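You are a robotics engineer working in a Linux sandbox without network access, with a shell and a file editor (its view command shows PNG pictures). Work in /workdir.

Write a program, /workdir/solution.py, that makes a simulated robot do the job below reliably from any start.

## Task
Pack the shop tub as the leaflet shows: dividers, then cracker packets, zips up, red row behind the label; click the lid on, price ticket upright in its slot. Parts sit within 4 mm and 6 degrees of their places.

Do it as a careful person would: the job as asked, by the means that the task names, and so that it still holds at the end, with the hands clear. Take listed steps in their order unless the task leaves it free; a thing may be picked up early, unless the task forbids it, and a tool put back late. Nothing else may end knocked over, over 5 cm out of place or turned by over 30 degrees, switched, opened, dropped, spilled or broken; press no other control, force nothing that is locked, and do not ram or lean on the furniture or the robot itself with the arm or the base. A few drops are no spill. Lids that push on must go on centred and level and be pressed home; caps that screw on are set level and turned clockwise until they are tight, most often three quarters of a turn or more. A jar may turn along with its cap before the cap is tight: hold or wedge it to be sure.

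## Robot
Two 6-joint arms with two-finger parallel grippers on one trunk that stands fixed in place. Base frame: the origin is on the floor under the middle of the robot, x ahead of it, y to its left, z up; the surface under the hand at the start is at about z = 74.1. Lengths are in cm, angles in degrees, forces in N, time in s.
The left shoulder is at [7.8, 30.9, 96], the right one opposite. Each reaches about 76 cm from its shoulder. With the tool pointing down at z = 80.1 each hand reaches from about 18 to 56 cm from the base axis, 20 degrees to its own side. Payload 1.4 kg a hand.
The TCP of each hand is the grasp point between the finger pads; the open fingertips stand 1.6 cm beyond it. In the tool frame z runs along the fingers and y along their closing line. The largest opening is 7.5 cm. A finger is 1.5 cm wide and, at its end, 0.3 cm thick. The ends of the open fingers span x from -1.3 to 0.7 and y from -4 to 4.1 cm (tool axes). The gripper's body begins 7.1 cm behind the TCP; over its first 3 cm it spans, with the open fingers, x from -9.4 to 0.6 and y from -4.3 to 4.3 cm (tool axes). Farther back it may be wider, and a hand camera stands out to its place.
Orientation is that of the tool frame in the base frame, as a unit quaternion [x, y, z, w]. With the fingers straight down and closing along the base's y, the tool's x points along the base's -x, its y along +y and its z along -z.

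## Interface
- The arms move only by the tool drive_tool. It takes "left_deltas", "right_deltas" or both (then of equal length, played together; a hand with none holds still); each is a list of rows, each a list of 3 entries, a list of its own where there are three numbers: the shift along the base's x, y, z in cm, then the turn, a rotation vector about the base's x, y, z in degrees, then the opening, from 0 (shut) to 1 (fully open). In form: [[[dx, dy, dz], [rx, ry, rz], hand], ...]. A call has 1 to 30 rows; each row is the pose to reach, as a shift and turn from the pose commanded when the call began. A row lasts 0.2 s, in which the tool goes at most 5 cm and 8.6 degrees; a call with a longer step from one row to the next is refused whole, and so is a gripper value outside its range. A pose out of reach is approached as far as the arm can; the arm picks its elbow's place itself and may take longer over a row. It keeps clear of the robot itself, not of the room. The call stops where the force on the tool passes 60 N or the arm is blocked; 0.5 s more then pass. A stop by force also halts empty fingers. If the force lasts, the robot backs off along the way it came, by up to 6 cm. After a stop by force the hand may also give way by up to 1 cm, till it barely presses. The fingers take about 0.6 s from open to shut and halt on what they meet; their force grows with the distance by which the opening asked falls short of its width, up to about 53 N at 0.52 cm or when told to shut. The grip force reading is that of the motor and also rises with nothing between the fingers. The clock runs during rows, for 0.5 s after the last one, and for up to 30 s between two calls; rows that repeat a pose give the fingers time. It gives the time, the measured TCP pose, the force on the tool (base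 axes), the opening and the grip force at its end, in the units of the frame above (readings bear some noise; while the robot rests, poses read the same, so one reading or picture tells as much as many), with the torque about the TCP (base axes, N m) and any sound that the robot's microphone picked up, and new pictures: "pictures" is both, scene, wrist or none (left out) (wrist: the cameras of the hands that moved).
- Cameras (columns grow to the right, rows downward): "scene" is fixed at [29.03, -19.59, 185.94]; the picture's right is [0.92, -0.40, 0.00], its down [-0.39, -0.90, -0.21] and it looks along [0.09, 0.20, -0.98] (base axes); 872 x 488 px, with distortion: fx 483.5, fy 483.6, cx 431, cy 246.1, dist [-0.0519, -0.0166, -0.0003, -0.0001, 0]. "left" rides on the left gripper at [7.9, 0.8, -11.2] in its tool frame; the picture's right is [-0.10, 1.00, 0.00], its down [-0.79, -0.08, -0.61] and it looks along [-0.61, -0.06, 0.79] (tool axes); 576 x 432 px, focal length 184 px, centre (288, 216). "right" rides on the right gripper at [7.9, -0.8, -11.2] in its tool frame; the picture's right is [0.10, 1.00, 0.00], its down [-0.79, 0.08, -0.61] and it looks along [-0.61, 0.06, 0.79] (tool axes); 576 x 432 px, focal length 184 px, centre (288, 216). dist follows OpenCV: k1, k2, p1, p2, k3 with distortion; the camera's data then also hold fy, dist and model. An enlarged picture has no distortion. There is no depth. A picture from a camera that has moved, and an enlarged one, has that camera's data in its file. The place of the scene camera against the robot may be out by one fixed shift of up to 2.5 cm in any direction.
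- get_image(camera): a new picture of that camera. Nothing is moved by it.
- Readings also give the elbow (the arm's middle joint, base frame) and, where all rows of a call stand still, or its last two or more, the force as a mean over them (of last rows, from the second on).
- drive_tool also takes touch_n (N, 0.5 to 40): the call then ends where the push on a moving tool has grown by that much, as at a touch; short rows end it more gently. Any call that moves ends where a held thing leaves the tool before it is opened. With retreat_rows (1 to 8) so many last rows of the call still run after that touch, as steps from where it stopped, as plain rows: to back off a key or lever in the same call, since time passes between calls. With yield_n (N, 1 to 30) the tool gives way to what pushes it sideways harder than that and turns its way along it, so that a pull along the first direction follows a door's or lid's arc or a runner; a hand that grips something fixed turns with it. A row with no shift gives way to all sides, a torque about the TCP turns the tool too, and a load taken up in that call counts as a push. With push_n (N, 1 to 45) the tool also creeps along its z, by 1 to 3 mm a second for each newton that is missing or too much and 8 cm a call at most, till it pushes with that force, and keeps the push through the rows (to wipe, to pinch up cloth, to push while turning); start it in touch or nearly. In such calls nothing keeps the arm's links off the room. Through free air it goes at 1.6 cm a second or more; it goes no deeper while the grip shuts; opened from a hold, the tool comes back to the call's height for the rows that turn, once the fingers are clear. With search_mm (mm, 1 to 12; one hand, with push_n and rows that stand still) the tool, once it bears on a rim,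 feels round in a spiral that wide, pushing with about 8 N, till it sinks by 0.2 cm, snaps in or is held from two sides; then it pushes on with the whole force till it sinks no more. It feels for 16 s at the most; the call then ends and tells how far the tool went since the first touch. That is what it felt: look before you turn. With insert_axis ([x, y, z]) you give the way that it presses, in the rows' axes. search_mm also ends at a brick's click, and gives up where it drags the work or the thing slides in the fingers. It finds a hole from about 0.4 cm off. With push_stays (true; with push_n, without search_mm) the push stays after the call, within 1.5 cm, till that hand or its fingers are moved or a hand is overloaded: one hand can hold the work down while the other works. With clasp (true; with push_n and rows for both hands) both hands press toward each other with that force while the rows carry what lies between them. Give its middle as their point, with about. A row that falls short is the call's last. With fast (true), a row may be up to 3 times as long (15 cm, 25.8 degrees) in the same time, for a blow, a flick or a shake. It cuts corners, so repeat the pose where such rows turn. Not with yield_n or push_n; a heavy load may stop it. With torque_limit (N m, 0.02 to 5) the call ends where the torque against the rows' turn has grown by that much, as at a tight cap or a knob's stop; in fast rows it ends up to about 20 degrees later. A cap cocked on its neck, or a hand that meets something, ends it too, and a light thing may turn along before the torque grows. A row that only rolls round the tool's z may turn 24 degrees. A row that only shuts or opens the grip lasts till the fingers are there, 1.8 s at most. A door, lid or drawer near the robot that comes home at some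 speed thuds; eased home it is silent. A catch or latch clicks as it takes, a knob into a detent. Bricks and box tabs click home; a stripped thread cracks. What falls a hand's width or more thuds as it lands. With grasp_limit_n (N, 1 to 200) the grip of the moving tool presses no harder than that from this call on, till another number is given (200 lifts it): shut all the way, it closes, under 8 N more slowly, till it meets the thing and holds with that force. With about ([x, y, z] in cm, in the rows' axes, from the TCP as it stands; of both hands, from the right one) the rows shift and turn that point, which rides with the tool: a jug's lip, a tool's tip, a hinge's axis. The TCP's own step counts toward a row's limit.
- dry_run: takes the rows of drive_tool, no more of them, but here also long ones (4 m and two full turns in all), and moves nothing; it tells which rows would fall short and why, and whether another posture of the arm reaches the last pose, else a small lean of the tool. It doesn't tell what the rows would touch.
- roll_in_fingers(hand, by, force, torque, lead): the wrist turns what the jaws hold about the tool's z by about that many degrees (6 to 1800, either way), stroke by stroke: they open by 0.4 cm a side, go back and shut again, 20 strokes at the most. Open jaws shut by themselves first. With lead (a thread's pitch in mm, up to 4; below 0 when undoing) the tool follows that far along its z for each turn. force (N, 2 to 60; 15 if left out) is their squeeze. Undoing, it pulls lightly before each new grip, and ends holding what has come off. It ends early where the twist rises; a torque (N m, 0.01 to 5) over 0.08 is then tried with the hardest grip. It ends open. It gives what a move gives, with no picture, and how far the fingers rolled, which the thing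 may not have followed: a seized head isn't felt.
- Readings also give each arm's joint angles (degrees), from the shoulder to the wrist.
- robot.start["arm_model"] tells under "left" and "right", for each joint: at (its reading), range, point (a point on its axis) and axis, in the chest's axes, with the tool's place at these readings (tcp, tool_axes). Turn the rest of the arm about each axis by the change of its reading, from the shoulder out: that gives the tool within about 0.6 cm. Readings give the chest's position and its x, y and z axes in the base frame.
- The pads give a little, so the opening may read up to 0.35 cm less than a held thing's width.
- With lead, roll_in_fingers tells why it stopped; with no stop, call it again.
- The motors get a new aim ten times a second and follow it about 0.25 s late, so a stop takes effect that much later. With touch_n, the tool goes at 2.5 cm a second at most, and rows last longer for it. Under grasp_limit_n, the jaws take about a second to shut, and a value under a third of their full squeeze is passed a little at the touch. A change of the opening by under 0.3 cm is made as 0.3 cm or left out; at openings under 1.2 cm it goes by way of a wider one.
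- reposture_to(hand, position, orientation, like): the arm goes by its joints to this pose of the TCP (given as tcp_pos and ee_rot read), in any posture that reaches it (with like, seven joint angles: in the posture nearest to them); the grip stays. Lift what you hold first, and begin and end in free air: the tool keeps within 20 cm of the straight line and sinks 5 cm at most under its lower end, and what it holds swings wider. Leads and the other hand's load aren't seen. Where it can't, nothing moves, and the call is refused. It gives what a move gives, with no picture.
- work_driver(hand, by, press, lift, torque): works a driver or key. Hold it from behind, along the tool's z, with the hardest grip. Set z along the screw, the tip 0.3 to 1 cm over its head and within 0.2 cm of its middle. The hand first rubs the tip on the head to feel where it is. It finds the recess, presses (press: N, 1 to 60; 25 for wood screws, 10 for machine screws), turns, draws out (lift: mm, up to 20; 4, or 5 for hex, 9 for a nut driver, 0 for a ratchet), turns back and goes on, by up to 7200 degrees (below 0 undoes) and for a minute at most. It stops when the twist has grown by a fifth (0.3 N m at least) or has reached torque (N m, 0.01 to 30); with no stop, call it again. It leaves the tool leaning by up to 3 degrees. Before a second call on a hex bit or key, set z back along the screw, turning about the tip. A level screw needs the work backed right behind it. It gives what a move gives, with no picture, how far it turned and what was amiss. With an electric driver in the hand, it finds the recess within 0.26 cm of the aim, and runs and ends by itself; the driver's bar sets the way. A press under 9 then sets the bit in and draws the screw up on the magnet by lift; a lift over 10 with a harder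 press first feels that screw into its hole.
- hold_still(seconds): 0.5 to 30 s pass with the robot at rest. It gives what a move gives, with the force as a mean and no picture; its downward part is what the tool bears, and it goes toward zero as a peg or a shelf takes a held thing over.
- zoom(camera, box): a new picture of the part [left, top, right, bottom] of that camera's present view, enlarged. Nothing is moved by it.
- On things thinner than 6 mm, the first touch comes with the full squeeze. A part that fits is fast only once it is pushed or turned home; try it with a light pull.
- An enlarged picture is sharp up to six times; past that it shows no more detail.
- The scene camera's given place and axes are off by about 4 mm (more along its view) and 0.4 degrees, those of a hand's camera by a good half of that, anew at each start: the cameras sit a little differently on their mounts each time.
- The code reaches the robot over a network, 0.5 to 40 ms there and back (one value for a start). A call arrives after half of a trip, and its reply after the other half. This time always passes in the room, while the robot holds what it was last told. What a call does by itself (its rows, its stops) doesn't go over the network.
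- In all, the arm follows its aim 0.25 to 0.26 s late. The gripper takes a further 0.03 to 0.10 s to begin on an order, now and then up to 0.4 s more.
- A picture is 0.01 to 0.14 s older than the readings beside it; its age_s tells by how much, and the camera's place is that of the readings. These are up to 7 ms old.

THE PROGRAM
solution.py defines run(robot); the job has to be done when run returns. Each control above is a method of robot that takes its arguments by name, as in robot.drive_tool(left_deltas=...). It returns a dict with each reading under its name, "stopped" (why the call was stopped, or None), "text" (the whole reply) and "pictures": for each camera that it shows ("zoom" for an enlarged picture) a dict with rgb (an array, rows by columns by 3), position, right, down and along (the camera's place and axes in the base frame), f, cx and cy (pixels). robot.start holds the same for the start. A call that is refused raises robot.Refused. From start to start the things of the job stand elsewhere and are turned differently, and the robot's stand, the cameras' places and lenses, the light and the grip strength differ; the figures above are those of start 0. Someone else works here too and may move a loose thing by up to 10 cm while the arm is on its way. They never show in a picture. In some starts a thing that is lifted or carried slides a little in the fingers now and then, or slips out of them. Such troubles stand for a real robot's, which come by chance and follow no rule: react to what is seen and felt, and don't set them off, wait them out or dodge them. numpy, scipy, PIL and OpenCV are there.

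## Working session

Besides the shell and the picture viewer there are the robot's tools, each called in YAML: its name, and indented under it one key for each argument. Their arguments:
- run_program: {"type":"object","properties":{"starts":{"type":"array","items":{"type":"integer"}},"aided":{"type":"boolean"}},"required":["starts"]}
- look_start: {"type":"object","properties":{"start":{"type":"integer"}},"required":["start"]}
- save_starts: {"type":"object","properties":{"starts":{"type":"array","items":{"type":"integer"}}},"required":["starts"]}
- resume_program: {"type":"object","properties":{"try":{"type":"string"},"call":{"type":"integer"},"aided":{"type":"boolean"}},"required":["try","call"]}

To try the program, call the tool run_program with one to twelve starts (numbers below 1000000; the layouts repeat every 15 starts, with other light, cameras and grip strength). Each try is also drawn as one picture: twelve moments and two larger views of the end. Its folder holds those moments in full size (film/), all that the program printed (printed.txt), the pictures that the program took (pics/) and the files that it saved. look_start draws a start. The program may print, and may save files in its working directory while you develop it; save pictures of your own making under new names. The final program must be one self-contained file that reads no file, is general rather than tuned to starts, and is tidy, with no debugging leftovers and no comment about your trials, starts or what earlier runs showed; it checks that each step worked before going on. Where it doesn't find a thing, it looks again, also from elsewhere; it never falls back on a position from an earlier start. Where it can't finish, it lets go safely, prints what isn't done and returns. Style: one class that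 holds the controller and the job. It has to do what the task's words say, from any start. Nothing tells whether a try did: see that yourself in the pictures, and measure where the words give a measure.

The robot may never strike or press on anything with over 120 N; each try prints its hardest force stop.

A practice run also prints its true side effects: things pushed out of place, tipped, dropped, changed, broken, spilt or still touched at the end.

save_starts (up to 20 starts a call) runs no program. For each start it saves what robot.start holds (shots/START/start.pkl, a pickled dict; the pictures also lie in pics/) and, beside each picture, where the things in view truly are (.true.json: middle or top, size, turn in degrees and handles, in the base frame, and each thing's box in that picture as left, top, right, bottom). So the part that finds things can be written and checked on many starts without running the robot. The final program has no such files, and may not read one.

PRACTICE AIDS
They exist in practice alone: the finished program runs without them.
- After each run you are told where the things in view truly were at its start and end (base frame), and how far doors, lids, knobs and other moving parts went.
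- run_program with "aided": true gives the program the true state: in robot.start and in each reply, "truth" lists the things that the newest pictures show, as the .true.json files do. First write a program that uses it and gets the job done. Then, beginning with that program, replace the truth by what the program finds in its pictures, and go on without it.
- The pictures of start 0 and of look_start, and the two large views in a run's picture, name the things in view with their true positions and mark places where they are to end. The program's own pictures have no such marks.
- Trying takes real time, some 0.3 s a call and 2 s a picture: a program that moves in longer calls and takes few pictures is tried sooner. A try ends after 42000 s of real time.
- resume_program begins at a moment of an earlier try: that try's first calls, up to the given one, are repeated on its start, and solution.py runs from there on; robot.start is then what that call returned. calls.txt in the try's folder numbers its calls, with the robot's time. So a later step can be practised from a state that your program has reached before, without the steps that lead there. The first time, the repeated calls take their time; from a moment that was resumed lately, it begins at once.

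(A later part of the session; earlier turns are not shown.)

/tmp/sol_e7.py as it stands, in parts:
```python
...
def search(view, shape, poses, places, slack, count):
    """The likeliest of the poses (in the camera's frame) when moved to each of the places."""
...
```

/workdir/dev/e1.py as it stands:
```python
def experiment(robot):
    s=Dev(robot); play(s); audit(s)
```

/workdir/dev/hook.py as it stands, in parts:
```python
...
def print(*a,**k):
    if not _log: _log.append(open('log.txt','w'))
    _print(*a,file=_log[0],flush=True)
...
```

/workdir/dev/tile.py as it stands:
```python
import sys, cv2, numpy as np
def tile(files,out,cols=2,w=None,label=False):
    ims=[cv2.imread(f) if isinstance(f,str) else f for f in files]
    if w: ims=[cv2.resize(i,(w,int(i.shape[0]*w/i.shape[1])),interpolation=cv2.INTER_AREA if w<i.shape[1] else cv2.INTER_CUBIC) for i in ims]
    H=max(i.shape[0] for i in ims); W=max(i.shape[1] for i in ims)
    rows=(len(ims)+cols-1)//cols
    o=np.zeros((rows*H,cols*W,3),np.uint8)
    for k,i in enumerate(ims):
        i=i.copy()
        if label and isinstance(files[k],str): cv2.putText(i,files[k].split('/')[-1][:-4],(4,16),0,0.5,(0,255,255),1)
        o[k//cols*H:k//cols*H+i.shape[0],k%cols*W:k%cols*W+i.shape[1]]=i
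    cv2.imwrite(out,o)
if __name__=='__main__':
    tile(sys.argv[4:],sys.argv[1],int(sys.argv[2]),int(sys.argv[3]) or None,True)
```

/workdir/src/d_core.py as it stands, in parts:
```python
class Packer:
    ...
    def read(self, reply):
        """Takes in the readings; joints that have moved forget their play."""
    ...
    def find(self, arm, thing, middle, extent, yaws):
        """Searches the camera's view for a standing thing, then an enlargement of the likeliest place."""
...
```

```bash
cd /workdir; grep -n "def set_down" -A 42 src_bak18/e_job.py; grep -n "def recover" -A 42 src_bak18/e_job.py | head -60
```

```text
782:    def set_down(self, arm, handy=lambda pose: True):
783-        """Lays what a hand holds on a free spot of the table, if possible so that it lies handy there."""
784-        part = self.carried(arm)
785-        if part is None:
786-            return
787-        probes, held = self.probes(arm, arm.width + 1.5), self.in_hand(part)
788-        axis = np.abs(held[2, :3]).argmax()
789-        level = frame(Rotation.align_vectors([W], [held[:3, axis] * np.sign(held[2, axis])])[0].as_matrix())
790-        hand = tool(roll=0 if axis == 1 or self.by_top(part) else 35) @ level  # on its edge, it is to tip over
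791-        hand = shift(z=-apply(hand, probes)[:, 2].min()) @ hand
792-        body = apply(held, box_points(part.hull))
793-        targets = [on_table(x, y) @ turn(W, yaw) @ hand
794-                   for yaw, x, y in product(range(0, 360, 30), (32, 40, 48), range(-18, 25, 6))]
795-        targets = [pose for pose in targets if self.reaches(arm, pose, pose @ shift(z=-5))] or targets
796-        targets = [pose for pose in targets if self.room(apply(pose, probes)).min() > 1.5] or targets
797-        targets.sort(key=lambda pose: -min(self.room(apply(pose, body)).min(), 4) - pose[0, 3] / 20)
798-        target = next((pose for pose in targets if handy(self.laid_flat(part, pose @ held))), targets[0])
799-        self.park(self.other(arm), FAR_POST)
800-        self.travel(arm, self.above(arm, target, 6))
801-        self.descend(arm, target, 6)
802-        self.set_grip(arm, arm.width + 1.5)
803-        self.lose(part)
804-        self.glide(arm, target @ shift(z=-3.5), pace=.6)
805-        self.lift(arm, 2, 8)
806-
807-    def recover(self, part, place, hover, slack):
808-        """Gets a fallen part into a hand that can bring it to hover; tells whether it has fallen into its place."""
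809-        def suits(arm, hold):
810-            if hold.top:
811-                return self.facing(arm, hover, hold.held) is not None
812-            if not part.wrinkled and (arm.name, id(hold)) not in passable:
813-                passable[arm.name, id(hold)] = self.meeting(part, arm, hold.held, hold.widths, hover)[0] > 5
814-            return part.wrinkled or passable[arm.name, id(hold)]
815-
816-        def handy(pose):
817-            return all(self.safest(part, shift(*aside) @ pose, sure, suits)[0] < 1
818-                       for aside in product((-1.2, 1.2), repeat=2))
819-
820-        holds, passable = [*self.top_holds(part), *(() if part is self.lid else self.side_holds(part))], {}
821-        sure = [hold for hold in holds if hold.cost < (1.5 if hold.flat else 1.2)]
822-        for count in range(8):
823-            if self.is_arm(part.parent):
824-                if self.by_top(part) or not part.wrinkled and self.hand_over(part, hover):
807:    def recover(self, part, place, hover, slack):
808-        """Gets a fallen part into a hand that can bring it to hover; tells whether it has fallen into its place."""
809-        def suits(arm, hold):
810-            if hold.top:
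811-                return self.facing(arm, hover, hold.held) is not None
812-            if not part.wrinkled and (arm.name, id(hold)) not in passable:
813-                passable[arm.name, id(hold)] = self.meeting(part, arm, hold.held, hold.widths, hover)[0] > 5
814-            return part.wrinkled or passable[arm.name, id(hold)]
815-
816-        def handy(pose):
817-            return all(self.safest(part, shift(*aside) @ pose, sure, suits)[0] < 1
818-                       for aside in product((-1.2, 1.2), repeat=2))
819-
820-        holds, passable = [*self.top_holds(part), *(() if part is self.lid else self.side_holds(part))], {}
821-        sure = [hold for hold in holds if hold.cost < (1.5 if hold.flat else 1.2)]
822-        for count in range(8):
823-            if self.is_arm(part.parent):
824-                if self.by_top(part) or not part.wrinkled and self.hand_over(part, hover):
825-                    part.fallen, part.shape = False, part.shapes[0]
826-                    self.fetch_tub()
827-                    return False
828-                self.set_down(part.parent, handy)
829-            self.hunt(part)
830-            for goal in (place, place @ turn(W, 180)):
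831-                if (self.miss(part, goal) < slack).all() and part is not self.lid:
832-                    part.fallen, part.shape = False, part.shapes[0]
833-                    self.assume(part, self.tub, goal, sigmas(.15, 1.5))
834-                    return True
835-            risk, arm, hold = self.safest(part, self.pose(part), holds, suits)
836-            middle = apply(inverse(self.pose(self.tub)) @ self.pose(part), part.hull.mean(1))
837-            sunk = (np.abs(middle) < (TUB.length, TUB.width, min(1 + count, 4))).all()
838-            if sunk and part.name == 'short divider' and risk + count > 1.5:
839-                self.tip_out(part)
840-                continue
841-            if risk > 1.5 and count < 5 and (self.make_room(part) or (risk > 8 or count % 2) and self.nudge(part)):
842-                continue
843-            if risk < 25:
844-                hold.cost += .7
845-                self.pick_up(arm, part, hold)
846-        raise Setback('the %s has fallen and could not be picked up' % part.name)
847-
848-    # ------------------------------------------------------------ the job
849-
```

```bash
cd /workdir; L=$(grep -n "SAVED hunted662" runs/158_start218/log.txt | head -1 | cut -d: -f1); sed -n "$((L)),$((L+50))p" runs/158_start218/log.txt | cut -c1-180; sed -n 640,656p runs/158_start225/calls.txt | cut -c1-300
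```

```text
SAVED hunted662 t 1385.4 call 662
# truth err [-0.4 -0.   0. ] yaw 0.0 tilt 90 
   miss [20.77 -6.73  0.64 69.74 68.69 69.12] own [0. 0. 0. 0. 0. 0.]
   miss [-20.77   6.73   0.64  68.76 -69.81 -69.48] own [0. 0. 0. 0. 0. 0.]
# safest risk 0.5 ('right', 'cost 0.90 op 2.0', array([0., 1., 9.]), 'z', array([ 0.27,  0.79, -0.55])) 0s
t1389.2 r [ 30.61 -34.07  85.14] err [-0.09  0.18 -0.08 -0.28  0.18  0.32] w 2.03 g 0.0 F [0.1 1.  0.8]   thud
  v258 r JOLT tray ok sc 0.79 n 24 sur 0.9 d [ 0.34 -0.04 -0.07 -0.06 -0.09  0.62] f 510
  v258 r JOLT rack ok sc 0.49 n 10 sur 0.3 d [ 0.04  0.3  -0.04  0.04 -0.03 -0.11] f 510
  v258 r JOLT tub ok sc 0.78 n 61 sur 0.4 d [-0.18  0.07 -0.01 -0.09  0.03 -0.74] f 510
  v258 r track green packet ok sc 1.00 n 78 sur 0.3 d [ 0.01  0.02 -0.04  0.03  0.45 -0.08] f 510
t1394.2 r [ 30.88 -34.34  78.45] err [ 0.07 -0.09  0.27 -0.11 -0.16  0.16] w 2.03 g 0.0 F [ 0.2  0.1 -0.5] {'touch_n': 10}  thud
  v259 r track tray ok sc 0.57 n 14 sur 0.3 d [ 0.01 -0.02 -0.06 -0.05 -0.06  0.06] f 457
  v259 r track rack FAIL sc 0.00 n 0 sur 0.0 d [0. 0. 0. 0. 0. 0.] f 457
  v259 r track tub ok sc 0.69 n 105 sur 0.7 d [-0.04 -0.1   0.05 -0.22  0.06  0.12] f 457
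  v259 r track green packet ok sc 0.78 n 57 sur 0.7 d [ 0.04  0.02  0.04 -0.04 -0.01  0.  ] f 457
t1397.3 r [ 31.33 -32.68  77.12] err [ 0.   -0.    0.    0.02 -0.33  0.18] w 2.03 g 0.1 F [-1.7  0.1  0.9] {'touch_n': 10}  thud
  v260 r track green packet ok sc 0.83 n 54 sur 0.1 d [-0.03 -0.01 -0.02  0.03 -0.01 -0.14] f 663
t1399.6 r [ 31.77 -31.38  76.06] err [-0.08 -0.29  0.06  0.45  0.18 -0.66] w 2.03 g 0.1 F [0.1 0.1 0.4] {'touch_n': 8} stopped in row 6 (right hand): the force on the tool changed 
t1402.6 r [ 31.83 -30.02  79.05] err [-0.04 -0.13 -0.09 -0.38 -0.13  0.43] w 2.03 g 0.1 F [ 0.   0.1 -0.4]   thud
t1404.5 r [ 31.74 -29.96  79.1 ] err [-0.1   0.06  0.05  0.01  0.05 -0.1 ] w 0.0 g 25.0 F [ 0.9 -0.3  0.1] {'grasp_limit_n': 1.5}  thud
t1405.4 r [ 31.74 -29.96  79.1 ] err [ 0. -0.  0. -0. -0. -0.] w 0.0 g 25.4 F [ 0.6 -0.9 -0.2] {'grasp_limit_n': 12}  thud
t1407.6 r [ 31.77 -29.95  89.98] err [ 0.04  0.01 -0.12  0.17  0.03 -0.1 ] w 0.0 g 24.7 F [-0.5 -0.5 -0.3]   thud
t1411.2 r [ 27.97 -24.91 106.17] err [-0.03  0.09  0.18  0.11 -0.03  0.1 ] w 0.0 g 25.1 F [ 1.  -0.3  0.1]   thud
t1417.7 l [ 14.89  12.   103.84] err [-0.11  0.   -0.17 -0.22  0.12  0.02] w 1.06 g 0.1 F [-0.4  0.2 -0.3]   thud
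t1422.6 r [38.81 -1.33 94.43] err [ 0.06 -0.1  -0.04 -0.08 -0.01  0.13] w 0.0 g 24.7 F [-1.  -0.1 -0.1]   thud
  v261 l track tub ok sc 0.94 n 170 sur 1.2 d [-0.    0.05  0.03  0.04 -0.03  0.53] f 530
  v261 l track green packet FAIL sc 0.00 n 0 sur 0.0 d [-0.    0.   -0.    0.01  0.    0.  ] f 530
t1424.7 r [38.71 -1.14 94.17] err [ 0.    0.1   0.21 -0.08  0.14 -0.02] w 0.0 g 24.5 F [-1.2  0.  -0.3] {'touch_n': 8}  thud
  v262 l track tub ok sc 0.95 n 172 sur 0.1 d [-0.    0.    0.    0.01  0.02  0.05] f 553
  v262 l track green packet FAIL sc 0.00 n 0 sur 0.0 d [-0.01  0.01 -0.    0.05  0.06  0.01] f 553
  v263 r track tub ok sc 0.96 n 119 sur 2.5 d [-0.3  -0.05  0.12  0.06  0.34  0.46] f 332
  v263 r track green packet FAIL sc 0.38 n 17 sur 0.1 d [-0.03 -0.22 -0.   -1.36  0.07 -0.39] f 332
  v264 l track tub ok sc 0.94 n 169 sur 0.0 d [-0.   -0.    0.   -0.    0.01  0.01] f 553
  v264 l track green packet FAIL sc 0.06 n 3 sur 0.5 d [-0.16  0.43 -0.34  1.39  0.94  0.5 ] f 553
  v265 r track tub ok sc 0.98 n 121 sur 0.2 d [-0.01 -0.    0.   -0.02  0.04  0.04] f 332
  v265 r track green packet FAIL sc 0.42 n 19 sur 0.2 d [-0.37 -0.23 -0.06 -1.43  1.06 -0.27] f 332
  v266 l track tub ok sc 0.95 n 171 sur 0.0 d [ 0.   -0.    0.   -0.    0.    0.01] f 553
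  v266 l track green packet FAIL sc 0.09 n 5 sur 0.4 d [ 0.3   0.31 -0.49  0.9  -0.76  0.64] f 553
  v267 r track tub ok sc 0.97 n 121 sur 0.1 d [-0.   -0.    0.   -0.01  0.02  0.01] f 332
  v267 r track green packet FAIL sc 0.47 n 22 sur 0.1 d [-0.2  -0.26 -0.02 -1.84  0.13  0.27] f 332
SLIP at step 14 green packet t 1424.7 [ 31.86 -22.08  75.01  -0.59]
Traceback (most recent call last):
  File "solution.py", line 1588, in insert
    if self.lower(part, goal @ shift(*aside), stages, slack) and fasten(part.parent):
       ~~~~~~~~~~^^^^^^^^^^^^^^^^^^^^^^^^^^^^^^^^^^^^^^^^^^^
  File "solution.py", line 1560, in lower
    seen = (self.sight if halt is stages[0] else self.inspect)(part.parent, part)
  File "solution.py", line 1529, in sight
    raise Slipped('the %s has not come with the hand' % part.name)
<run_path>.Slipped: the green packet has not come with the hand

640 1243.0 s zoom
641 1243.7 s zoom
642 1247.2 s drive_tool
643 1247.3 s zoom
644 1249.3 s drive_tool
645 1250.8 s drive_tool
646 1252.9 s drive_tool
647 1255.0 s drive_tool
648 1255.7 s drive_tool
649 1255.8 s get_image
650 1255.8 s get_image
651 1255.8 s get_image
652 1255.9 s get_image
653 1260.2 s drive_tool
654 1261.4 s drive_tool
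655 1266.1 s drive_tool
656 1268.2 s drive_tool
```

```bash
cd /workdir; ls runs/158_start218 | grep -v "^o[0-9]" | head -70 | tr '\n' ' '; ls runs/158_start218/o26[0-3]* ; grep -n "left the tool\|TEXT" runs/158_start225/log.txt | head; cat dev/harness.py 2>/dev/null | head -5; ls dev; cat build.sh
```

```text
calls.txt fail14.pkl film film.png hunt115.pkl hunt123.pkl hunt175.pkl hunt183.pkl hunt204.pkl hunt212.pkl hunt223.pkl hunt231.pkl hunt249.pkl hunt257.pkl hunt275.pkl hunt283.pkl hunt301.pkl hunt309.pkl hunt327.pkl hunt335.pkl hunt353.pkl hunt361.pkl hunted287.pkl hunted445.pkl hunted528.pkl hunted588.pkl hunted662.pkl hunted736.pkl hunted809.pkl hunted883.pkl hunted956.pkl log.txt pics printed.txt s00.pkl s01.pkl s02.pkl s03.pkl s04.pkl s05.pkl s06.pkl s07.pkl s08.pkl s09.pkl s10.pkl s11.pkl s12.pkl s13.pkl slip242.pkl slip400.pkl slip483.pkl slip546.pkl slip617.pkl slip691.pkl slip764.pkl slip838.pkl slip911.pkl slip985.pkl solution.py v001.pkl v001.png v002.pkl v002.png v003.pkl v003.png v004.pkl v004.png v005.pkl v005.png v006.pkl runs/158_start218/o260.jpg
runs/158_start218/o261.jpg
runs/158_start218/o262.jpg
runs/158_start218/o263.jpg
1031:#TEXT left hand out of reach, approached as far as the arm can: row 11 (row 11: the arm would meet the other arm; short by 0.7 cm and 1.0 degrees)
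1032:#TEXT left hand out of reach, approached as far as the arm can: row 1 (row 1: the arm would meet the other arm; short by 4.3 cm and 4.0 degrees)
1075:#TEXT left hand out of reach, approached as far as the arm can: row 11 (row 11: the arm would meet the other arm; short by 0.6 cm and 1.0 degrees)
1076:#TEXT left hand out of reach, approached as far as the arm can: row 1 (row 1: the arm would meet the other arm; short by 4.4 cm and 4.0 degrees)
1119:#TEXT left hand out of reach, approached as far as the arm can: row 11 (row 11: the arm would meet the other arm; short by 0.6 cm and 1.0 degrees)
1120:#TEXT left hand out of reach, approached as far as the arm can: row 1 (row 1: the arm would meet the other arm; short by 4.4 cm and 4.0 degrees)
aud.py
ba.py
ba2.py
col.py
col2.py
col3.py
col4.py
drop.py
e0.py
e1.py
e2.py
e3.py
e4.py
e5.py
e6.py
e7.py
e8.py
e9.py
ed.py
ends.py
gd.sh
gr.sh
grip_head.py
ho.sh
hook.py
lay.py
layouts.pkl
lg.sh
lib0.py
lint.py
meas.py
null.py
off.py
pat.py
pkdata.py
pkeval.py
pkfit.py
pkviews.py
poses6.pkl
poses6b.pkl
poses8.pkl
rd.py
reach.py
rec.py
replay.py
sheet.py
sq.py
sq2.py
sq3.py
sq4.py
src_ctx2
src_ctx3
src_ctx5
src_ctx6
stats.py
t.py
t1.py
t2.py
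t3.py
t4.py
t_hunt.py
t_show.py
tile.py
tinteval.py
tk.py
tl.sh
vis0.py
zoomfit.py
#!/bin/sh
# ./build.sh        -> final program;  ./build.sh dev/e1.py -> with dev hooks
cd /workdir
if [ -n "$1" ]; then cat src/*.py dev/hook.py "$1" > solution.py; else cat src/*.py > solution.py; fi
python3 -m pyflakes solution.py 2>/dev/null | head; python3 -c "import ast;ast.parse(open('solution.py').read())"
```

View /workdir/runs/158_start218/o260.jpg

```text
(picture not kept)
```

```bash
cd /workdir; cat dev/hook.py; cat dev/e7.py; cat dev/off.py
```

```text
# ================================================================ dev hooks
import pickle, time, traceback, os
np.set_printoptions(precision=2, suppress=True, linewidth=200)
def xyz(T): return np.r_[T[:3,3],heading(T)].round(2)
def six(T):
    e=untwist(T); return np.r_[e[:3],e[3:]/DEG].round(2)
def draw(im,view,shape,pose):
    e=visible(view,shape,pose)
    if not len(e): return
    x,n,sc,_=outline(view,e,pose); y,_,q=match(view,e,pose,3)
    for a,b,m,qq,w,s in zip(x,y,n,q,e[:,WEIGHT],sc):
        t=np.array([-m[1],m[0]])*2; c=(0,255,0) if qq>.3*w and np.linalg.norm(a-b)<max(1.2,.05*s) else (0,0,255)
        cv2.line(im,tuple(((a-t)*16).astype(int)),tuple(((a+t)*16).astype(int)),c,1,cv2.LINE_AA,4)
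_print=print; _log=[]
def print(*a,**k):
    if not _log: _log.append(open('log.txt','w'))
    _print(*a,file=_log[0],flush=True)
def say(*a): print(*a); _print(*a)
def reshape(s):
    if hasattr(s,'level'):
        for a in s.arms: s.mean[a.base[2]]-=s.mean[s.level[0]]*(1+s.mean[s.scale[0]])
        J=np.eye(len(s.mean)); J[s.level[0]]=0
        for a in s.arms: J[a.base[2],s.level[0]]=-1
        s.covariance=J@s.covariance@J.T; del s.level
        for p in [s.site]+[getattr(t,'origin',None) for t in s.things]:
            if p is not None: p[2,3]=74
    M={'tub':tub_model,'rack':rack_model,'tray':tray_model,'lid':lid_model,'ticket':ticket_model,'short divider':short_model,'long divider':long_model}; C={}
    for t in s.things:
        k=t.name if t.name in M else 'p'
        if k=='tub' and t.hull[2,1]>10: t.shape=placed(lid_model(),shift(z=LID.seat),[(-TUB.length,TUB.length,-TUB.width,TUB.width,0,TUB.height)]); continue
        if k not in C: C[k]=M.get(k,packet_model)()
        t.shape=C[k]; t.__dict__.setdefault('fallen',False)
        if k in('ticket','short divider','long divider'): t.shapes=C[k],M[k](False); t.shape=t.shapes[t.fallen]
        else: t.shapes=[t.shape]*2
def addsag(s):
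    if not hasattr(s,'leeway'): s.leeway=max(s.pose(s.rack)[1,3],s.pose(s.lid)[1,3],30)+10
    for a in s.arms:
        if not hasattr(a,'sag'): a.sag=s.unknown([1,.6,.5,.5,.4,.4]); a.slots=np.r_[a.slots,a.sag]
class Dev(Packer):
    n=0; verbose=True
    def state(s):
        return {k:v for k,v in s.__dict__.items() if k not in('robot',)}
    def photograph(s,arm,*a,**k):
        v=Packer.photograph(s,arm,*a,**k); s.n+=1; v.n=s.n
        v.im=v.rgb[:,:,::-1].astype(np.uint8); cv2.imwrite('v%03d.png'%s.n,v.im); v.im=np.clip(255*(v.im/255)**.75,0,255).astype(np.uint8)
        st=s.state(); st['covariance']=st['covariance'].astype(np.float64)
        import gzip; pickle.dump((st,arm.name,v.focal,v.centre),gzip.open('v%03d.pkl'%s.n,'wb',1))
        return v
    def measure(s,view,thing,*a,**k):
        f=Packer.measure(s,view,thing,*a,**k); s._f=f; s._all=getattr(s,'_all',[])[-3:]+[f]; return f
    def track(s,view,thing):
        e0=inverse(s.eye(view.arm))@s.pose(thing); s._all=[]; ok=Packer.track(s,view,thing); A=s._all
        f=s._f if ok else A[0]; s.note(view,thing,f,ok,e0,'JOLT' if ok and f is not A[0] else 'track'); s._all=[]; return ok
    def note(s,view,thing,f,ok,e0,what):
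        s.cover(view,thing); draw(view.im,view,s.whole(thing),f.pose); cv2.imwrite('o%03d.jpg'%view.n,view.im)
        f.view=None; s._f=None
        print('  v%03d %s %s %s %s sc %.2f n %.0f sur %.1f d'%(view.n,view.arm.name[0],what,thing.name,'ok' if ok else 'FAIL',f.score,f.agreed,f.surprise),six(inverse(e0)@f.pose),'f %.0f'%view.focal)
    def update(s,arm,thing,found):
        Packer.update(s,arm,thing,found); s._f=found
    def candidate(s,view,thing,*a,**k):
        t=time.time(); f,p=Packer.candidate(s,view,thing,*a,**k); s.note(view,thing,f,True,f.pose,'cand %.1fs %s'%(time.time()-t,xyz(p))); return f,p
    def read(s,reply):
        Packer.read(s,reply); s.now=reply['time_s']
        for a in s.arms: a.gf=reply[a.name+'_finger_force']
        odd=[l for l in reply.get('text','').split('\n') if l.strip() and not l.startswith(('time_s','left_','right_','chest','heard','stopped','picture')) and 'joints allow' not in l]
        if odd and reply is not s.robot.start: print('#TEXT',' | '.join(odd)[:300])
    def drive(s,arm,path,grip=None,**o):
        if not len(path): return
        goal=forward(arm.chain,path[-1])@arm.rest; r=Packer.drive(s,arm,path,grip,**o)
        if s.verbose: print('t%.1f %s'%(s.now,arm.name[0]),s.pose(arm)[:3,3].round(2),'err',np.r_[arm.reading[:3,3]-goal[:3,3],turn_vector(arm.reading[:3,:3]@goal[:3,:3].T)/DEG].round(2),'w',arm.width,'g',getattr(arm,'gf',0),'F',arm.force,{k:v for k,v in o.items() if k!='insert_axis'} or '',(r or '')[:75],s.heard)
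        return r
    def make_out(s,views,part,middle,extent):
        t=time.time(); b=Packer.make_out(s,views,part,middle,extent); F=s.__dict__.pop('fits',[b,b]); i=[x is b for x in F].index(True); mid=lambda p:apply(p,part.hull.mean(1))
        print('# made out',part.name,'v',s.n,mid(b.pose).round(1),'yaw %.0f tilt %.0f'%(heading(b.pose),np.degrees(np.arccos(b.pose[2,2]))),'M %.2f flip %.2f next %.2f'%(b.merit,F[i^1].merit,max([x.merit for x in F if np.linalg.norm(mid(x.pose)-mid(b.pose))>2],default=0)),'%.0fs'%(time.time()-t))
        for v in views: draw(v.im,v,part.shape,inverse(v.eye)@b.pose); cv2.imwrite('o%03d.jpg'%v.n,v.im)
        V=[Record(rgb=v.rgb.astype(np.uint8),focal=v.focal,centre=v.centre,covers=v.covers,eye=v.eye) for v in views]
        pickle.dump((s.state(),part,middle,extent,V),open('hunt%03d.pkl'%s.n,'wb')); return b
    def safest(s,part,pose,holds,*a):
        t=time.time(); r=Packer.safest(s,part,pose,holds,*a)
        if not np.allclose(pose,s.pose(part)): return r
        print('# safest risk %.1f'%r[0],r[1] and (r[1].name,'cost %.2f op %.1f'%(r[2].cost,r[2].opening),r[2].grasp[:3,3].round(1),'z',(s.pose(part)@r[2].grasp)[:3,2].round(2)),'%.0fs'%(time.time()-t)); return r
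    def make_room(s,part):
        r=Packer.make_room(s,part); print('# make_room',r); return r
    def hunt(s,part):
        Packer.hunt(s,part); s.save('hunted%d'%s.robot.calls)
    def lose(s,part):
        say('SLIP at step',getattr(s,'step',0),part.name,'t',s.now,xyz(s.pose(part))); print(traceback.format_exc()); Packer.lose(s,part); s.save('slip%d'%s.robot.calls)
    def debug(s,*a): print(*a)
    def miss(s,part,goal):
        m=Packer.miss(s,part,goal); print('   miss',six(inverse(s.pose(s.tub)@goal)@s.pose(part)),'own',s.mean[part.slots]/sigmas(1,1)); return m
    def attempt(s,step):
        def logged():
            try: return step()
            except Exception as e: print(traceback.format_exc()); say('SETBACK step',s.step,repr(e)); raise
        return Packer.attempt(s,logged)
    def report(s):
        sd=np.sqrt(np.diag(s.covariance))
        print('scale %.4f %.4f'%(s.mean[s.scale[0]],sd[s.scale[0]]))
        for a in s.arms:
            print(a.name,'off',s.mean[a.offset],sd[a.offset],'sag',s.mean[a.sag],'base',s.mean[a.base],'seat',s.mean[a.seat]/sigmas(1,1),sd[a.seat]/sigmas(1,1))
        for t in (s.tub,s.rack,s.tray,s.lid): print(t.name,xyz(s.pose(t)))
    def save(s,name):
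        pickle.dump(s.state(),open(name+'.pkl','wb')); print('SAVED',name,'t',s.now,'call',s.robot.calls)
    @classmethod
    def load(cls,robot,path):
        s=cls.__new__(cls); s.__dict__.update(pickle.load(open(path,'rb'))); s.robot=robot; reshape(s); addsag(s); s.read(robot.start); return s
class Counting:
    def __init__(s,robot): s.r=robot; s.start=robot.start; s.Refused=robot.Refused; s.calls=0
    def __getattr__(s,k):
        def f(**o): s.calls+=1; return getattr(s.r,k)(**o)
        return f
def resume(robot,run,name):
    import re
    s=Dev.load(robot,'/workdir/runs/%s/%s.pkl'%(run,name))
    m=re.search(r'SAVED %s t \S+ call (\d+)'%name,open('/workdir/runs/%s/log.txt'%run).read()); robot.calls=int(m.group(1)) if m else 0
    return s
def play(s,first=0,last=99):
    for i,(name,step) in enumerate(s.steps()):
        if first<=i<=last:
            print('=== STEP',i,name); s.step=i
            if s.attempt(step) is not None: s.save('fail'); say('GAVE UP at',i,name); break
            s.save('s%02d'%i)
    s.report(); say('done t %.0f pics %d'%(s.now,s.n))
def audit(s):
    T={}
    for c in ('scene','left','right'):
        for t in s.robot.get_image(camera=c).get('truth') or []: T[(t['name'],*np.round(t['centre'],0))]=t
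    T=list(T.values()); tub=[t for t in T if t['name']=='shop tub']
    if not tub: return
    tub=tub[0]; k=1+s.mean[s.scale[0]]; B=inverse(shift(*tub['centre'])@turn(W,tub['yaw'])); worst={}
    for t in T:
        p=apply(B,t['centre'])/k+(0,0,TUB.height/2); n=t['name']; yaw=(t['yaw']-tub['yaw']+45)%90-45
        if 'packet' in n: G=[(u*TUB.cell,(list(COLOURS).index(n.split()[0])-1.5)*TUB.row,TUB.floor+4.23) for u in(-1,0,1)]; n='packet'
        elif 'short' in n: G=[(u*TUB.groove,0,TUB.floor+2.65) for u in(-1,1)]
        elif 'long' in n: G=[(0,u*TUB.row,TUB.floor+2.65) for u in(-1,0,1)]
        elif 'lid' in n: G=[(0,0,LID.seat+LID.top/2)]
        elif 'ticket' in n: G=[(0,0,LID.seat+LID.floor+TICKET.height/2)]
        else: continue
        d=min((p-g for g in G),key=np.linalg.norm); print('  audit',t['name'],d,'yaw %.1f tilt %.1f'%(yaw,t['tilt']))
        w=worst.setdefault(n.split()[-1][:3] if 'div' not in n else 'div',[0,0,0,0]); w[0]+=1; w[1:]=np.maximum(w[1:],(np.linalg.norm(d),abs(yaw),t['tilt']))
    say('AUDIT',' '.join('%s%d %.2f y%.0f t%.0f;'%(n,*w) for n,w in worst.items()))
def run(robot):
    t=time.time(); robot=Counting(robot)
    try: experiment(robot)
    except Exception: print(traceback.format_exc()); say(traceback.format_exc()[-300:])
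    say('real %.0f s'%(time.time()-t))
def auto(robot,cls=None):
    import re,glob
    best=None
    for f in sorted(glob.glob('/workdir/runs/*/log.txt')):
        for name,t,c in re.findall(r'SAVED (\w+) t (\S+) call (\d+)',open(f).read()):
            if abs(float(t)-robot.start['time_s'])<3 and os.path.exists(f[:-7]+name+'.pkl'):
                st=pickle.load(open(f[:-7]+name+'.pkl','rb'))
                if 'left' not in st: continue
                d=sum(np.abs(st[a].joints-np.array(robot.start[a+'_joint angles'])[JOINTS]).sum() for a in('left','right'))+abs(float(t)-robot.start['time_s'])*.1
                if best is None or d<best[0]: best=d,f.split('/')[-2],name
    say('resume',best); s=resume(robot,*best[1:])
    if cls: s.__class__=cls
    fresh=Packer.__new__(Packer); fresh.mean,fresh.covariance=np.zeros(0),np.zeros((0,0)); fresh.left,fresh.right,fresh.things=s.left,s.right,[]; fresh.prepare_job()
    for k,v in fresh.__dict__.items(): s.__dict__.setdefault(k,v)
    for t in s.things:
        f=next(f for f in fresh.things if t.name.endswith(f.name))
        for k,v in f.__dict__.items():
            if k not in t.__dict__ or k in('enough','post','rolls','opening','release','squeeze','bite','widths'): setattr(t,k,v)
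    s.resumed=best[2]; return s
class D3(Dev):
    when=None
    def drive(s,arm,path,grip=None,**o):
        if s.when is not None and s.carried(arm) is not None:
            n,frac=s.when; s.when=(n-1,frac) if n else None
            if n==0:
                k=max(1,int(len(path)*frac)); path=list(path)+[path[-1]]*6
                if k>12: Dev.drive(s,arm,path[:k-8]); path=path[k-8:]; k=8
                rows=[]
                for i,j in enumerate(path[:k+3]):
                    p=forward(arm.chain,j)@arm.rest; rows.append([(p[:3,3]-arm.reading[:3,3]).tolist(),(turn_vector(p[:3,:3]@arm.reading[:3,:3].T)/DEG).tolist(),(.15+arm.width/7.5)*(i>=k)])
                arm.grip=rows[-1][2]; s.read(s.robot.drive_tool(**{arm.name+'_deltas':rows},pictures='none',fast=True))
                raise Slipped('x')
        return Dev.drive(s,arm,path,grip,**o)
    def truth(s,part):
        T=[t for c in ('scene','left','right') for t in s.robot.get_image(camera=c).get('truth') or [] if all(w in t['name'] for w in part.name.split())]
        k=1+s.mean[s.scale[0]]; tub=[t for t in s.robot.get_image(camera='scene').get('truth') or [] if t['name']=='shop tub']
        if not T or not tub: return
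        mid=(apply(s.pose(part),part.hull.mean(1))-apply(s.pose(s.tub),(0,0,TUB.height/2)))*k+tub[0]['centre']
        t=min(T,key=lambda t:np.linalg.norm(mid-t['centre'])); print('# truth err',(mid-t['centre']).round(1),'yaw',t['yaw'],'tilt',t['tilt'],'' if np.linalg.norm(mid-t['centre'])<1.2 else sorted({(*t['centre'],t['yaw'],t['tilt']) for t in T}))
    def hunt(s,part):
        if s.now>getattr(s,'limit',1e9): raise TimeoutError
        try: Dev.hunt(s,part)
        finally: s.truth(part)
def drops(s,steps,first=0,last=99,rng=None):
    rng=rng or np.random.default_rng(int(np.asarray(s.robot.start['pictures']['scene']['rgb']).sum())); out=[]
    steps=[int(rng.choice(k)) for k in steps]
    for i,(name,step) in enumerate(s.steps()):
        if first<=i<=last:
            print('=== STEP',i,name); s.step=i; t=s.now
            if i in steps: s.when=w=(int(rng.choice([0,1,1,1,2])),round(rng.uniform(.1,1),2)); print('# drop',w)
            s.limit=t+LIMIT
            try: r=s.attempt(step)
            except TimeoutError: r=True
            s.when=None
            if i in steps or r: out.append('%d:%.0fs%s'%(i,s.now-t,' FAIL' if r else ''))
            s.save(('fail%02d' if r else 's%02d')%i)
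            if r: break
    s.report(); _print(*out); audit(s)
def say(*a):
    print(*a)
    if not a[0].startswith(('SLIP','SETB')): _print(*a)
class D4(D3):
    skip=True
    def hunt(s,part):
        if s.skip: s.skip=False; [s.park(a,FAR_POST) for a in s.arms]
        else: D3.hunt(s,part)
def experiment(robot):
    s=auto(robot,D4); s.when=None; s.skip=s.resumed.startswith('hunted'); drops(s,[],s.step,s.step,np.random.default_rng(0))
LIMIT=900
"""offline helpers: import solution (dev build) and load saved views"""
import sys,gzip,pickle,numpy as np,cv2,os
sys.path.insert(0,'/workdir'); sys.path.insert(0,'/workdir/dev')
import types
S=types.ModuleType('S')
import glob
src=''.join(open(f).read() for f in sorted(glob.glob('/workdir/src/*.py')))+open('/workdir/dev/hook.py').read()
exec(compile(src,'solution','exec'),S.__dict__)
S.print=print
globals().update({k:v for k,v in S.__dict__.items() if not k.startswith('__') and k!='print'})
from tile import tile
def load(run,n):
    st,name,f,c=pickle.load(gzip.open('/workdir/runs/%s/v%03d.pkl'%(run,n)))
    s=Packer.__new__(Packer); s.__dict__.update(st)
    S.reshape(s); S.addsag(s)
    rgb=cv2.imread('/workdir/runs/%s/v%03d.png'%(run,n))[:,:,::-1].astype(np.float32).copy()
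    return s,Record(arm=getattr(s,name),rgb=rgb,focal=f,centre=c,covers=[])
def canvas(v,g=.75): return np.clip(255*(v.rgb[:,:,::-1]/255)**g,0,255).astype(np.uint8).copy()
def state(run,name):
    s=Packer.__new__(Packer); s.__dict__.update(pickle.load(open('/workdir/runs/%s/%s.pkl'%(run,name),'rb'))); S.reshape(s); S.addsag(s); return s
```

```bash
cd /workdir; cat > dev/scoops.py <<'E'
import glob,re,sys
for f in sorted(glob.glob('/workdir/runs/*/log.txt'),key=lambda f:int(f.split('/')[-2].split('_')[0])):
    if int(f.split('/')[-2].split('_')[0])<int(sys.argv[1]): continue
    L=open(f).read().split('\n')
    for i,l in enumerate(L):
        if l.startswith('# safest') and ' op 2.0' in l and re.search(r'array\(\[ ?-?0\. ?, +-?(1\.|0\.[89]|1\.[0-9]) ?, +[89]',l):
            z=l[l.rfind('array('):].split(')')[0][6:]; cost=re.search(r'cost (\S+)',l).group(1); risk=l.split()[3]
            tr=[x for x in L[i-6:i] if x.startswith('# truth')]
            stop='';pos='';res='?';w=''
            for x in L[i+1:i+70]:
                if "'touch_n': 8" in x and not pos: pos=x.split('err')[0][x.find('['):]+x[x.find('err'):x.find('] w')+1]; stop='STOP' if 'stopped' in x else ''
                if "'grasp_limit_n': 1.5" in x and not w: w=x[x.find(' w '):x.find(' F ')]
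                if x.startswith('SLIP'): res='FAIL';break
                if x.startswith('# made out'): res='NOGRIP';break
                if x.startswith('   miss') and pos: res='ok';break
            print(f.split('/')[-2],l.split("'")[1][0],risk,cost,z,pos,stop,w,res,(tr[0][12:30] if tr else ''))
E
python3 dev/scoops.py 100 | tail -n 90
```

```text
123_start175 l 0.0 0.88 [ 0.11, -0.82, -0.57] [48.72 16.27 76.17] err [ 0.01 -0.15  0.12 -0.33 -0.1   0.02]   ok 
124_start165 r 0.0 0.88 [ 0.4 ,  0.75, -0.52] [ 45.49 -28.03  81.78] err [-0.09 -0.06 -0.1  -0.07 -0.06 -0.43]   NOGRIP 
125_start167 l 0.0 1.12 [ 0.16, -0.68, -0.72] [46.22  7.99 75.91] err [ 0.13  0.09 -0.08 -0.05  0.24 -0.37]   NOGRIP 
125_start167 l 0.0 0.88 [ 0.19, -0.77, -0.6 ] [46.09  7.55 75.85] err [-0.1  -0.03 -0.01  0.07 -0.23 -0.06]   FAIL [ 0.1  0.2 -0.3] y
125_start167 l 0.0 1.12 [ 0.12, -0.68, -0.72] [46.47  8.4  76.16] err [ 0.05  0.08  0.08 -0.16  0.14 -0.23]   NOGRIP [ 0.1  0.2 -0.4] y
125_start167 l 0.4 0.88 [ 0.13, -0.79, -0.6 ] [46.21  8.05 76.1 ] err [-0.09 -0.02  0.11  0.02 -0.1   0.02]   ok [ 0.1  0.2 -0.3] y
127_start165 r 0.0 0.88 [ 0.4 ,  0.75, -0.52] [ 45.74 -27.64  81.61] err [-0.11  0.03 -0.15 -0.24 -0.17 -0.13]   ok 
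127_start165 r 0.4 1.04 [ 0.45, -0.42, -0.78] [41.07 -1.71 85.44] err [-0.    0.06  0.36  0.03 -0.32 -0.15]   NOGRIP [ 0.1  0.1 -0.1] y
127_start165 l 38.0 1.29 [ 0.12, -0.28, -0.95]    NOGRIP [-0.2 -0.  -0. ] y
128_start167 l 1.1 1.29 [ 0.33, -0.64, -0.7 ] [46.13  7.99 75.84] err [ 0.04  0.34  0.17 -0.18  0.33 -0.12] STOP  NOGRIP 
128_start167 l 0.2 1.12 [ 0.19, -0.66, -0.73] [45.78  6.25 75.84] err [-0.23  0.34  0.18 -0.2   0.21 -0.04] STOP  NOGRIP [-0.   0.2 -0.2] y
128_start167 l 7.1 1.51 [-0.17, -0.71, -0.69]    NOGRIP [ 0.4  0.  -0.2] y
128_start167 l 0.2 1.12 [-0.01, -0.7 , -0.72] [33.32 28.36 75.95] err [ 0.02  0.04  0.04  0.06  0.09 -0.19]   ? [ 0.1  0.3 -0.1] y
130_start165 l 0.5 0.90 [ 0.52, -0.65, -0.55] [46.09  9.96 76.11] err [-0.12  0.06  0.14 -0.08 -0.22 -0.47] STOP  w 0.08 g 36.0 ok [0. 0. 0.] yaw 21.
131_start175 l 0.5 0.90 [ 0.29, -0.78, -0.55] [31.4  28.39 76.05] err [-0.18 -0.25  0.11 -0.01  0.26  0.19]   w 0.1 g 7.0 ok [-0.1  0.4 -0. ] y
132_start180 r 0.5 0.90 [ 0.29,  0.78, -0.55] [ 31.76 -23.09  75.91] err [-0.02  0.01 -0.03 -0.28  0.15  0.08]   w 0.07 g 26.1 ok [-0.1 -0.2  0. ] y
132_start180 r 0.0 0.90 [ 0.41, -0.03, -0.91] [ 59.9  -35.38  83.64] err [ 0.02 -0.08 -0.03  0.02  0.4  -0.09]   w 0.07 g 24.5 ok [-0.3 -0.1  0.1] y
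132_start180 l 0.5 0.90 [ 0.77, -0.32, -0.55] [ 24.49 -16.83  84.4 ] err [-2.92  1.13  8.01  0.11  0.1  -0.84]   NOGRIP [-0.1 -0.1 -0. ] y
132_start180 l 0.2 1.30 [ 0.65, -0.33, -0.68] [ 27.58 -17.52  76.34] err [-0.13  0.12  0.2   0.57  0.19  0.27]   w 0.07 g 42.4 ok [-0.4 -0.  -0. ] y
132_start179 r 0.2 1.30 [-0.36,  0.64, -0.68] [ 35.7  -21.09  76.06] err [ 0.08  0.02 -0.    0.1   0.16 -0.08]   w 0.07 g 52.0 ok [ 0.  -0.1 -0.1] y
132_start179 l 1.7 1.68 [ 0.05, -0.71, -0.7 ]    NOGRIP [-0.  -0.  -0.1] y
132_start179 l 0.2 1.47 [ 0.27, -0.66, -0.7 ] [45.68 -2.49 76.08] err [ 0.   -0.05  0.    0.    0.04  0.1 ]   w 0.09 g 39.7 ok [-0.   0.1 -0.1] y
132_start179 l 0.1 1.47 [ 0.11, -0.57, -0.81] [37.98  1.15 82.6 ] err [ 0.08  0.06 -0.19 -0.12  0.38 -0.23]   w 0.0 g 22.7 FAIL [0.  0.2 0.1] yaw 
132_start179 l 12.8 1.47 [ 0.31, -0.7 , -0.64]    NOGRIP [ 0.1  0.2 -0. ] y
132_start179 l 8.8 1.47 [ 0.33, -0.68, -0.66]    NOGRIP [ 0.1  0.2 -0.1] y
132_start179 l 6.2 1.47 [ 0.34, -0.67, -0.66] [39.91 -0.32 82.11] err [ 0.18 -0.21  0.46 -0.62 -0.5  -0.19]   w 0.0 g 31.7 FAIL [ 0.1  0.2 -0.1] y
132_start179 l 6.4 1.47 [ 0.32, -0.68, -0.66] [40.63 -1.37 82.27] err [ 0.47 -0.28  0.69 -0.98 -0.7   0.14] STOP  w 0.0 g 32.2 FAIL [ 0.1  0.1 -0.1] y
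132_start179 l 7.0 1.47 [ 0.31, -0.68, -0.66] [41.   -2.13 81.83] err [ 0.26 -0.25  0.08 -0.38 -1.08 -0.34]   w 0.07 g 47.5 ok [ 0.1  0.2 -0.1] y
132_start179 r 0.5 0.90 [ 0.75,  0.36, -0.55] [ 43.5  -18.59  75.99] err [ 0.13  0.23  0.09 -0.11 -0.27 -0.1 ]   w 0.04 g 52.0 ok [-0.2  0.1 -0. ] y
132_start179 r 0.5 0.90 [ 0.59,  0.58, -0.55] [ 43.62 -20.29  75.99] err [-0.05 -0.07  0.04  0.18 -0.06  0.12]   w 0.04 g 56.7 ok [-0.2 -0.1 -0.1] y
132_start181 l 0.5 0.90 [ 0.65, -0.52, -0.55] [29.82 31.18 83.56] err [-2.26  1.93  7.24 -0.61 -0.62  0.32]   NOGRIP [-0.2  0.2 -0. ] y
132_start181 l 0.2 1.30 [ 0.59, -0.43, -0.68] [30.18 30.58 81.75] err [-2.09  1.57  5.46 -0.46 -0.61  0.12]   NOGRIP [-0.2  0.2 -0. ] y
132_start181 l 0.0 1.07 [ 0.75, -0.41, -0.52] [29.31 30.62 84.69] err [-2.69  1.48  8.22 -2.01 -0.22 -0.33]   NOGRIP [-0.4  0.2  0.5] y
132_start181 l 0.1 1.47 [ 0.46, -0.54, -0.7 ] [32.59 28.75 76.15] err [ 0.2  -0.12  0.09 -0.14  0.21 -0.26]   w 0.05 g 60.6 ok [-0.2  0.2 -0. ] y
132_start181 l 0.2 1.30 [ 0.22, -0.7 , -0.68] [44.84 13.45 76.16] err [-0.05 -0.1   0.13 -0.17 -0.03 -0.15]   w 0.11 g 20.6 ok [-0.   0.2 -0. ] y
132_start181 r 0.2 1.30 [ 0.17,  0.71, -0.68] [ 32.85 -22.82  76.05] err [ 0.17 -0.23  0.05 -0.04  0.29 -0.53] STOP  w 0.05 g 60.1 ok [-0.1 -0.2 -0.1] y
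132_start181 l 0.5 0.90 [ 0.68, -0.48, -0.55] [ 22.52 -13.13  85.15] err [-2.09  2.45  8.75  0.4   0.53 -0.58]   NOGRIP [-0.1 -0.  -0.1] y
132_start181 r 0.5 0.90 [ 0.83,  0.01, -0.55] [ 21.95 -17.    84.3 ] err [ -2.57  -1.62   7.87   8.7    7.34 -12.19]   NOGRIP [-0.1 -0.1 -0.1] y
132_start181 r 0.5 0.90 [ 0.83,  0.01, -0.55] [ 22.19 -16.84  83.72] err [ -2.35  -1.47   7.31   7.21   6.46 -10.49]   NOGRIP [-0.1 -0.1 -0.1] y
132_start181 l 0.5 0.90 [ 0.68, -0.48, -0.55] [ 21.94 -13.57  85.31] err [-2.57  2.08  8.93  0.31  0.22 -2.16]   NOGRIP [-0.1 -0.1 -0.1] y
132_start181 l 0.2 1.30 [ 0.58, -0.44, -0.68] [ 22.59 -13.97  83.83] err [-2.09  1.74  7.43  0.23  0.13 -0.11]   NOGRIP [-0.1 -0.1 -0.1] y
132_start181 r 0.2 1.30 [ 0.73,  0.05, -0.68] [ 22.18 -16.96  82.4 ] err [ -2.46  -1.43   5.99   6.6    5.75 -11.04]   NOGRIP [-0.1 -0.  -0.1] y
132_start181 l 0.5 1.07 [ 0.59, -0.62, -0.52] [ 22.2  -13.59  84.91] err [-2.31  2.18  8.52 -0.43  0.18  0.13]   ? [-0.  -0.  -0.1] y
132_start178 l 0.2 1.30 [ 0.26, -0.68, -0.68] [48.   22.26 76.18] err [ 0.   -0.08  0.13 -0.18 -0.07 -0.02]   w 0.0 g 0.1 FAIL [ 0.1  0.1 -0. ] y
132_start178 l 0.2 1.30 [ 0.25, -0.69, -0.68] [47.96 21.22 76.21] err [-0.01  0.    0.14  0.2   0.22  0.29]   w 0.17 g 4.0 ok [ 0.   0.1 -0. ] y
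132_start178 r 0.5 0.90 [ 0.83, -0.07, -0.55] [ 24.43 -15.92  84.79] err [-3.13  0.1   8.7  -0.82 -0.1   0.51]   NOGRIP [-0.3  0.2  0.1] y
132_start178 l 0.5 0.90 [ 0.62, -0.56, -0.55] [ 25.89 -13.59  85.37] err [-1.62  2.83  9.06  0.14  0.89 -0.79]   NOGRIP [-0.3  0.2  0.1] y
132_start178 r 0.5 0.90 [ 0.83, -0.09, -0.55] [ 24.38 -15.89  84.87] err [-3.16  0.12  8.77 -0.51 -0.28 -0.36]   NOGRIP [-0.3  0.2  0.1] y
132_start178 r 0.2 1.30 [ 0.73, -0.04, -0.68] [ 24.91 -16.17  80.38] err [-2.81 -0.02  4.29 -0.28 -0.25  0.04]   ? [-0.3  0.2  0.1] y
134_start181 l 0.5 0.90 [ 0.79, -0.25, -0.55] [42.53 17.86 76.04] err [ 0.06 -0.15  0.06 -0.28 -0.26  0.16]   w 0.08 g 27.3 ok [-0.3  0.2 -0. ] y
135_start177 r 0.5 1.68 [ 0.57,  0.43, -0.7 ] [ 30.55 -29.28  76.1 ] err [-0.03 -0.07  0.07  0.02  0.03 -0.31] STOP  w 0.04 g 54.0 ok [-0.1 -0.1 -0.1] y
136_start178 r 0.5 0.90 [ 0.33,  0.77, -0.55] [ 32.43 -24.89  76.1 ] err [-0.01 -0.02  0.12  0.1   0.   -0.11] STOP  w 0.1 g 27.6 ok [-0.3 -0.  -0. ] y
137_start181 l 0.5 0.90 [ 0.25, -0.79, -0.55] [47.8   5.84 76.04] err [ 0.11  0.1   0.06 -0.15 -0.06 -0.03]   w 0.03 g 59.8 ok [-0.   0.2 -0.1] y
141_start188 l 0.5 1.07 [ 0.42, -0.75, -0.52] [48.07 23.35 75.94] err [ 0.08 -0.01  0.01 -0.09  0.09 -0.33]   w 0.08 g 24.3 ok [0.3 0.1 0. ] yaw 
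141_start192 l 0.2 1.30 [ 0.72, -0.14, -0.68] [ 29.67 -18.33  76.32] err [-0.32  0.    0.16 -0.12 -0.16  0.25] STOP  w 0.42 g 2.0 FAIL [-0.2 -0.1 -0.1] y
141_start192 l 0.2 1.30 [ 0.71, -0.15, -0.68] [ 28.12 -18.04  77.12] err [-0.92  0.26  0.97 -0.16 -0.16  0.02]   NOGRIP [-0.1 -0.  -0.1] y
141_start192 l 0.2 2.00 [ 0.72, -0.14, -0.68] [ 28.23 -18.15  77.03] err [-0.83  0.16  0.89 -0.26 -0.31  0.37]   NOGRIP [-0.1 -0.  -0.1] y
141_start192 l 0.2 1.30 [-0.46, -0.56, -0.68] [36.32 20.21 76.13] err [ 0.08 -0.05  0.07  0.25  0.19 -0.12]   w 0.0 g 31.7 FAIL [ 0.1  0.2 -0.1] y
141_start192 l 0.2 1.30 [-0.44, -0.58, -0.68] [35.34 19.74 76.1 ] err [-0.2  -0.02  0.05 -0.34  0.47  0.35]   w 0.0 g 31.8 FAIL [ 0.1  0.2 -0. ] y
141_start190 r 0.0 1.07 [-0.26,  0.51, -0.82] [43.57 -6.43 86.06] err [ 0.02 -0.05 -0.17 -0.3   0.17 -0.13]   w 0.58 g 2.4 FAIL [0.1 0.  0.1] yaw 
141_start190 r 0.0 0.90 [-0.13,  0.63, -0.77] [42.1  -8.64 86.31] err [-0.02  0.07  0.07  0.28 -0.01  0.03]   w 0.49 g 2.2 FAIL [ 0.1 -0.1 -0. ] y
141_start189 r 0.2 1.30 [ 0.25,  0.69, -0.68] [ 32.2  -23.63  76.1 ] err [ 0.07 -0.01  0.06 -0.17 -0.07  0.07]   w 0.0 g 46.0 FAIL [-0.5  0.1 -0. ] y
141_start189 r 0.2 1.30 [ 0.24,  0.69, -0.68] [ 32.33 -22.85  76.01] err [ 0.02 -0.07  0.    0.01 -0.06  0.01]   w 0.0 g 32.8 ok [-0.2 -0.1 -0. ] y
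141_start189 r 0.2 1.30 [ 0.29,  0.67, -0.68] [ 31.79 -20.22  75.97] err [ 0.1  -0.04 -0.02 -0.23  0.01 -0.13]   w 0.1 g 29.7 ok [-0.2 -0.1 -0.1] y
156_start215 l 0.5 0.90 [-0.19, -0.81, -0.55]    ? 
156_start215 l 0.5 0.90 [-0.18, -0.81, -0.55]    ? 
156_start215 l 0.5 0.90 [-0.17, -0.82, -0.55]    ? 
156_start219 r 0.5 1.07 [-0.02,  0.85, -0.52] [50.68 -4.87 76.08] err [-0.01 -0.07  0.11 -0.06  0.11  0.13]   w 0.04 g 50.6 ok 
158_start217 l 0.5 0.90 [ 0.25, -0.79, -0.55] [52.24  7.06 75.89] err [ 0.03 -0.01 -0.01 -0.09  0.46 -0.18]   w 0.06 g 53.7 ok [-0.  -0.2 -0.1] y
158_start218 r 0.5 0.90 [ 0.27,  0.79, -0.55] [ 31.64 -32.18  76.05] err [-0.17 -0.01  0.04 -0.24 -0.17 -0.1 ]   w 0.0 g 10.5 FAIL [-0.4 -0.   0. ] y
158_start218 r 0.5 0.90 [ 0.27,  0.79, -0.55] [ 31.77 -31.38  76.06] err [-0.08 -0.29  0.06  0.45  0.18 -0.66] STOP  w 0.0 g 25.0 FAIL [-0.4 -0.   0. ] y
158_start218 r 0.5 0.90 [ 0.26,  0.79, -0.55] [ 31.77 -30.43  76.23] err [-0.09 -0.13  0.23  0.08 -0.04 -0.11]   w 0.0 g 31.6 FAIL [-0.4  0.1  0. ] y
158_start218 r 0.5 0.90 [ 0.25,  0.79, -0.55] [ 32.11 -29.65  75.98] err [ 0.18 -0.24 -0.04  0.07  0.22 -0.21] STOP  w 0.0 g 41.9 FAIL [-0.5 -0.1  0. ] y
158_start218 r 0.5 0.90 [ 0.23,  0.8 , -0.55] [ 32.08 -28.66  75.99] err [-0.   -0.01  0.    0.34  0.52 -0.15]   w 0.0 g 32.0 FAIL [-0.4 -0.   0. ] y
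158_start218 r 0.5 0.90 [ 0.22,  0.8 , -0.55] [ 31.91 -27.02  76.03] err [-0.14  0.11  0.05  0.08  0.04 -0.53]   w 0.0 g 24.5 FAIL [-0.4  0.1  0. ] y
158_start222 r 0.5 0.90 [-0.07,  0.83, -0.55] [ 36.53 -23.44  76.09] err [ 0.02 -0.12  0.14  0.16 -0.1  -0.02]   w 0.0 g 31.3 FAIL [-0.  -0.1 -0. ] y
158_start222 r 0.5 0.90 [-0.08,  0.83, -0.55] [ 35.99 -22.54  76.06] err [-0.   -0.24  0.1   0.17  0.25 -0.42] STOP  w 0.0 g 25.1 FAIL [ 0.  -0.1 -0.1] y
158_start225 l 0.5 0.90 [ 0.78, -0.28, -0.55] [35.38 18.29 76.12] err [-0.04 -0.    0.17 -0.42  0.05  0.31]   w 0.06 g 47.3 ok [-0.1  0.1  0. ] y
```

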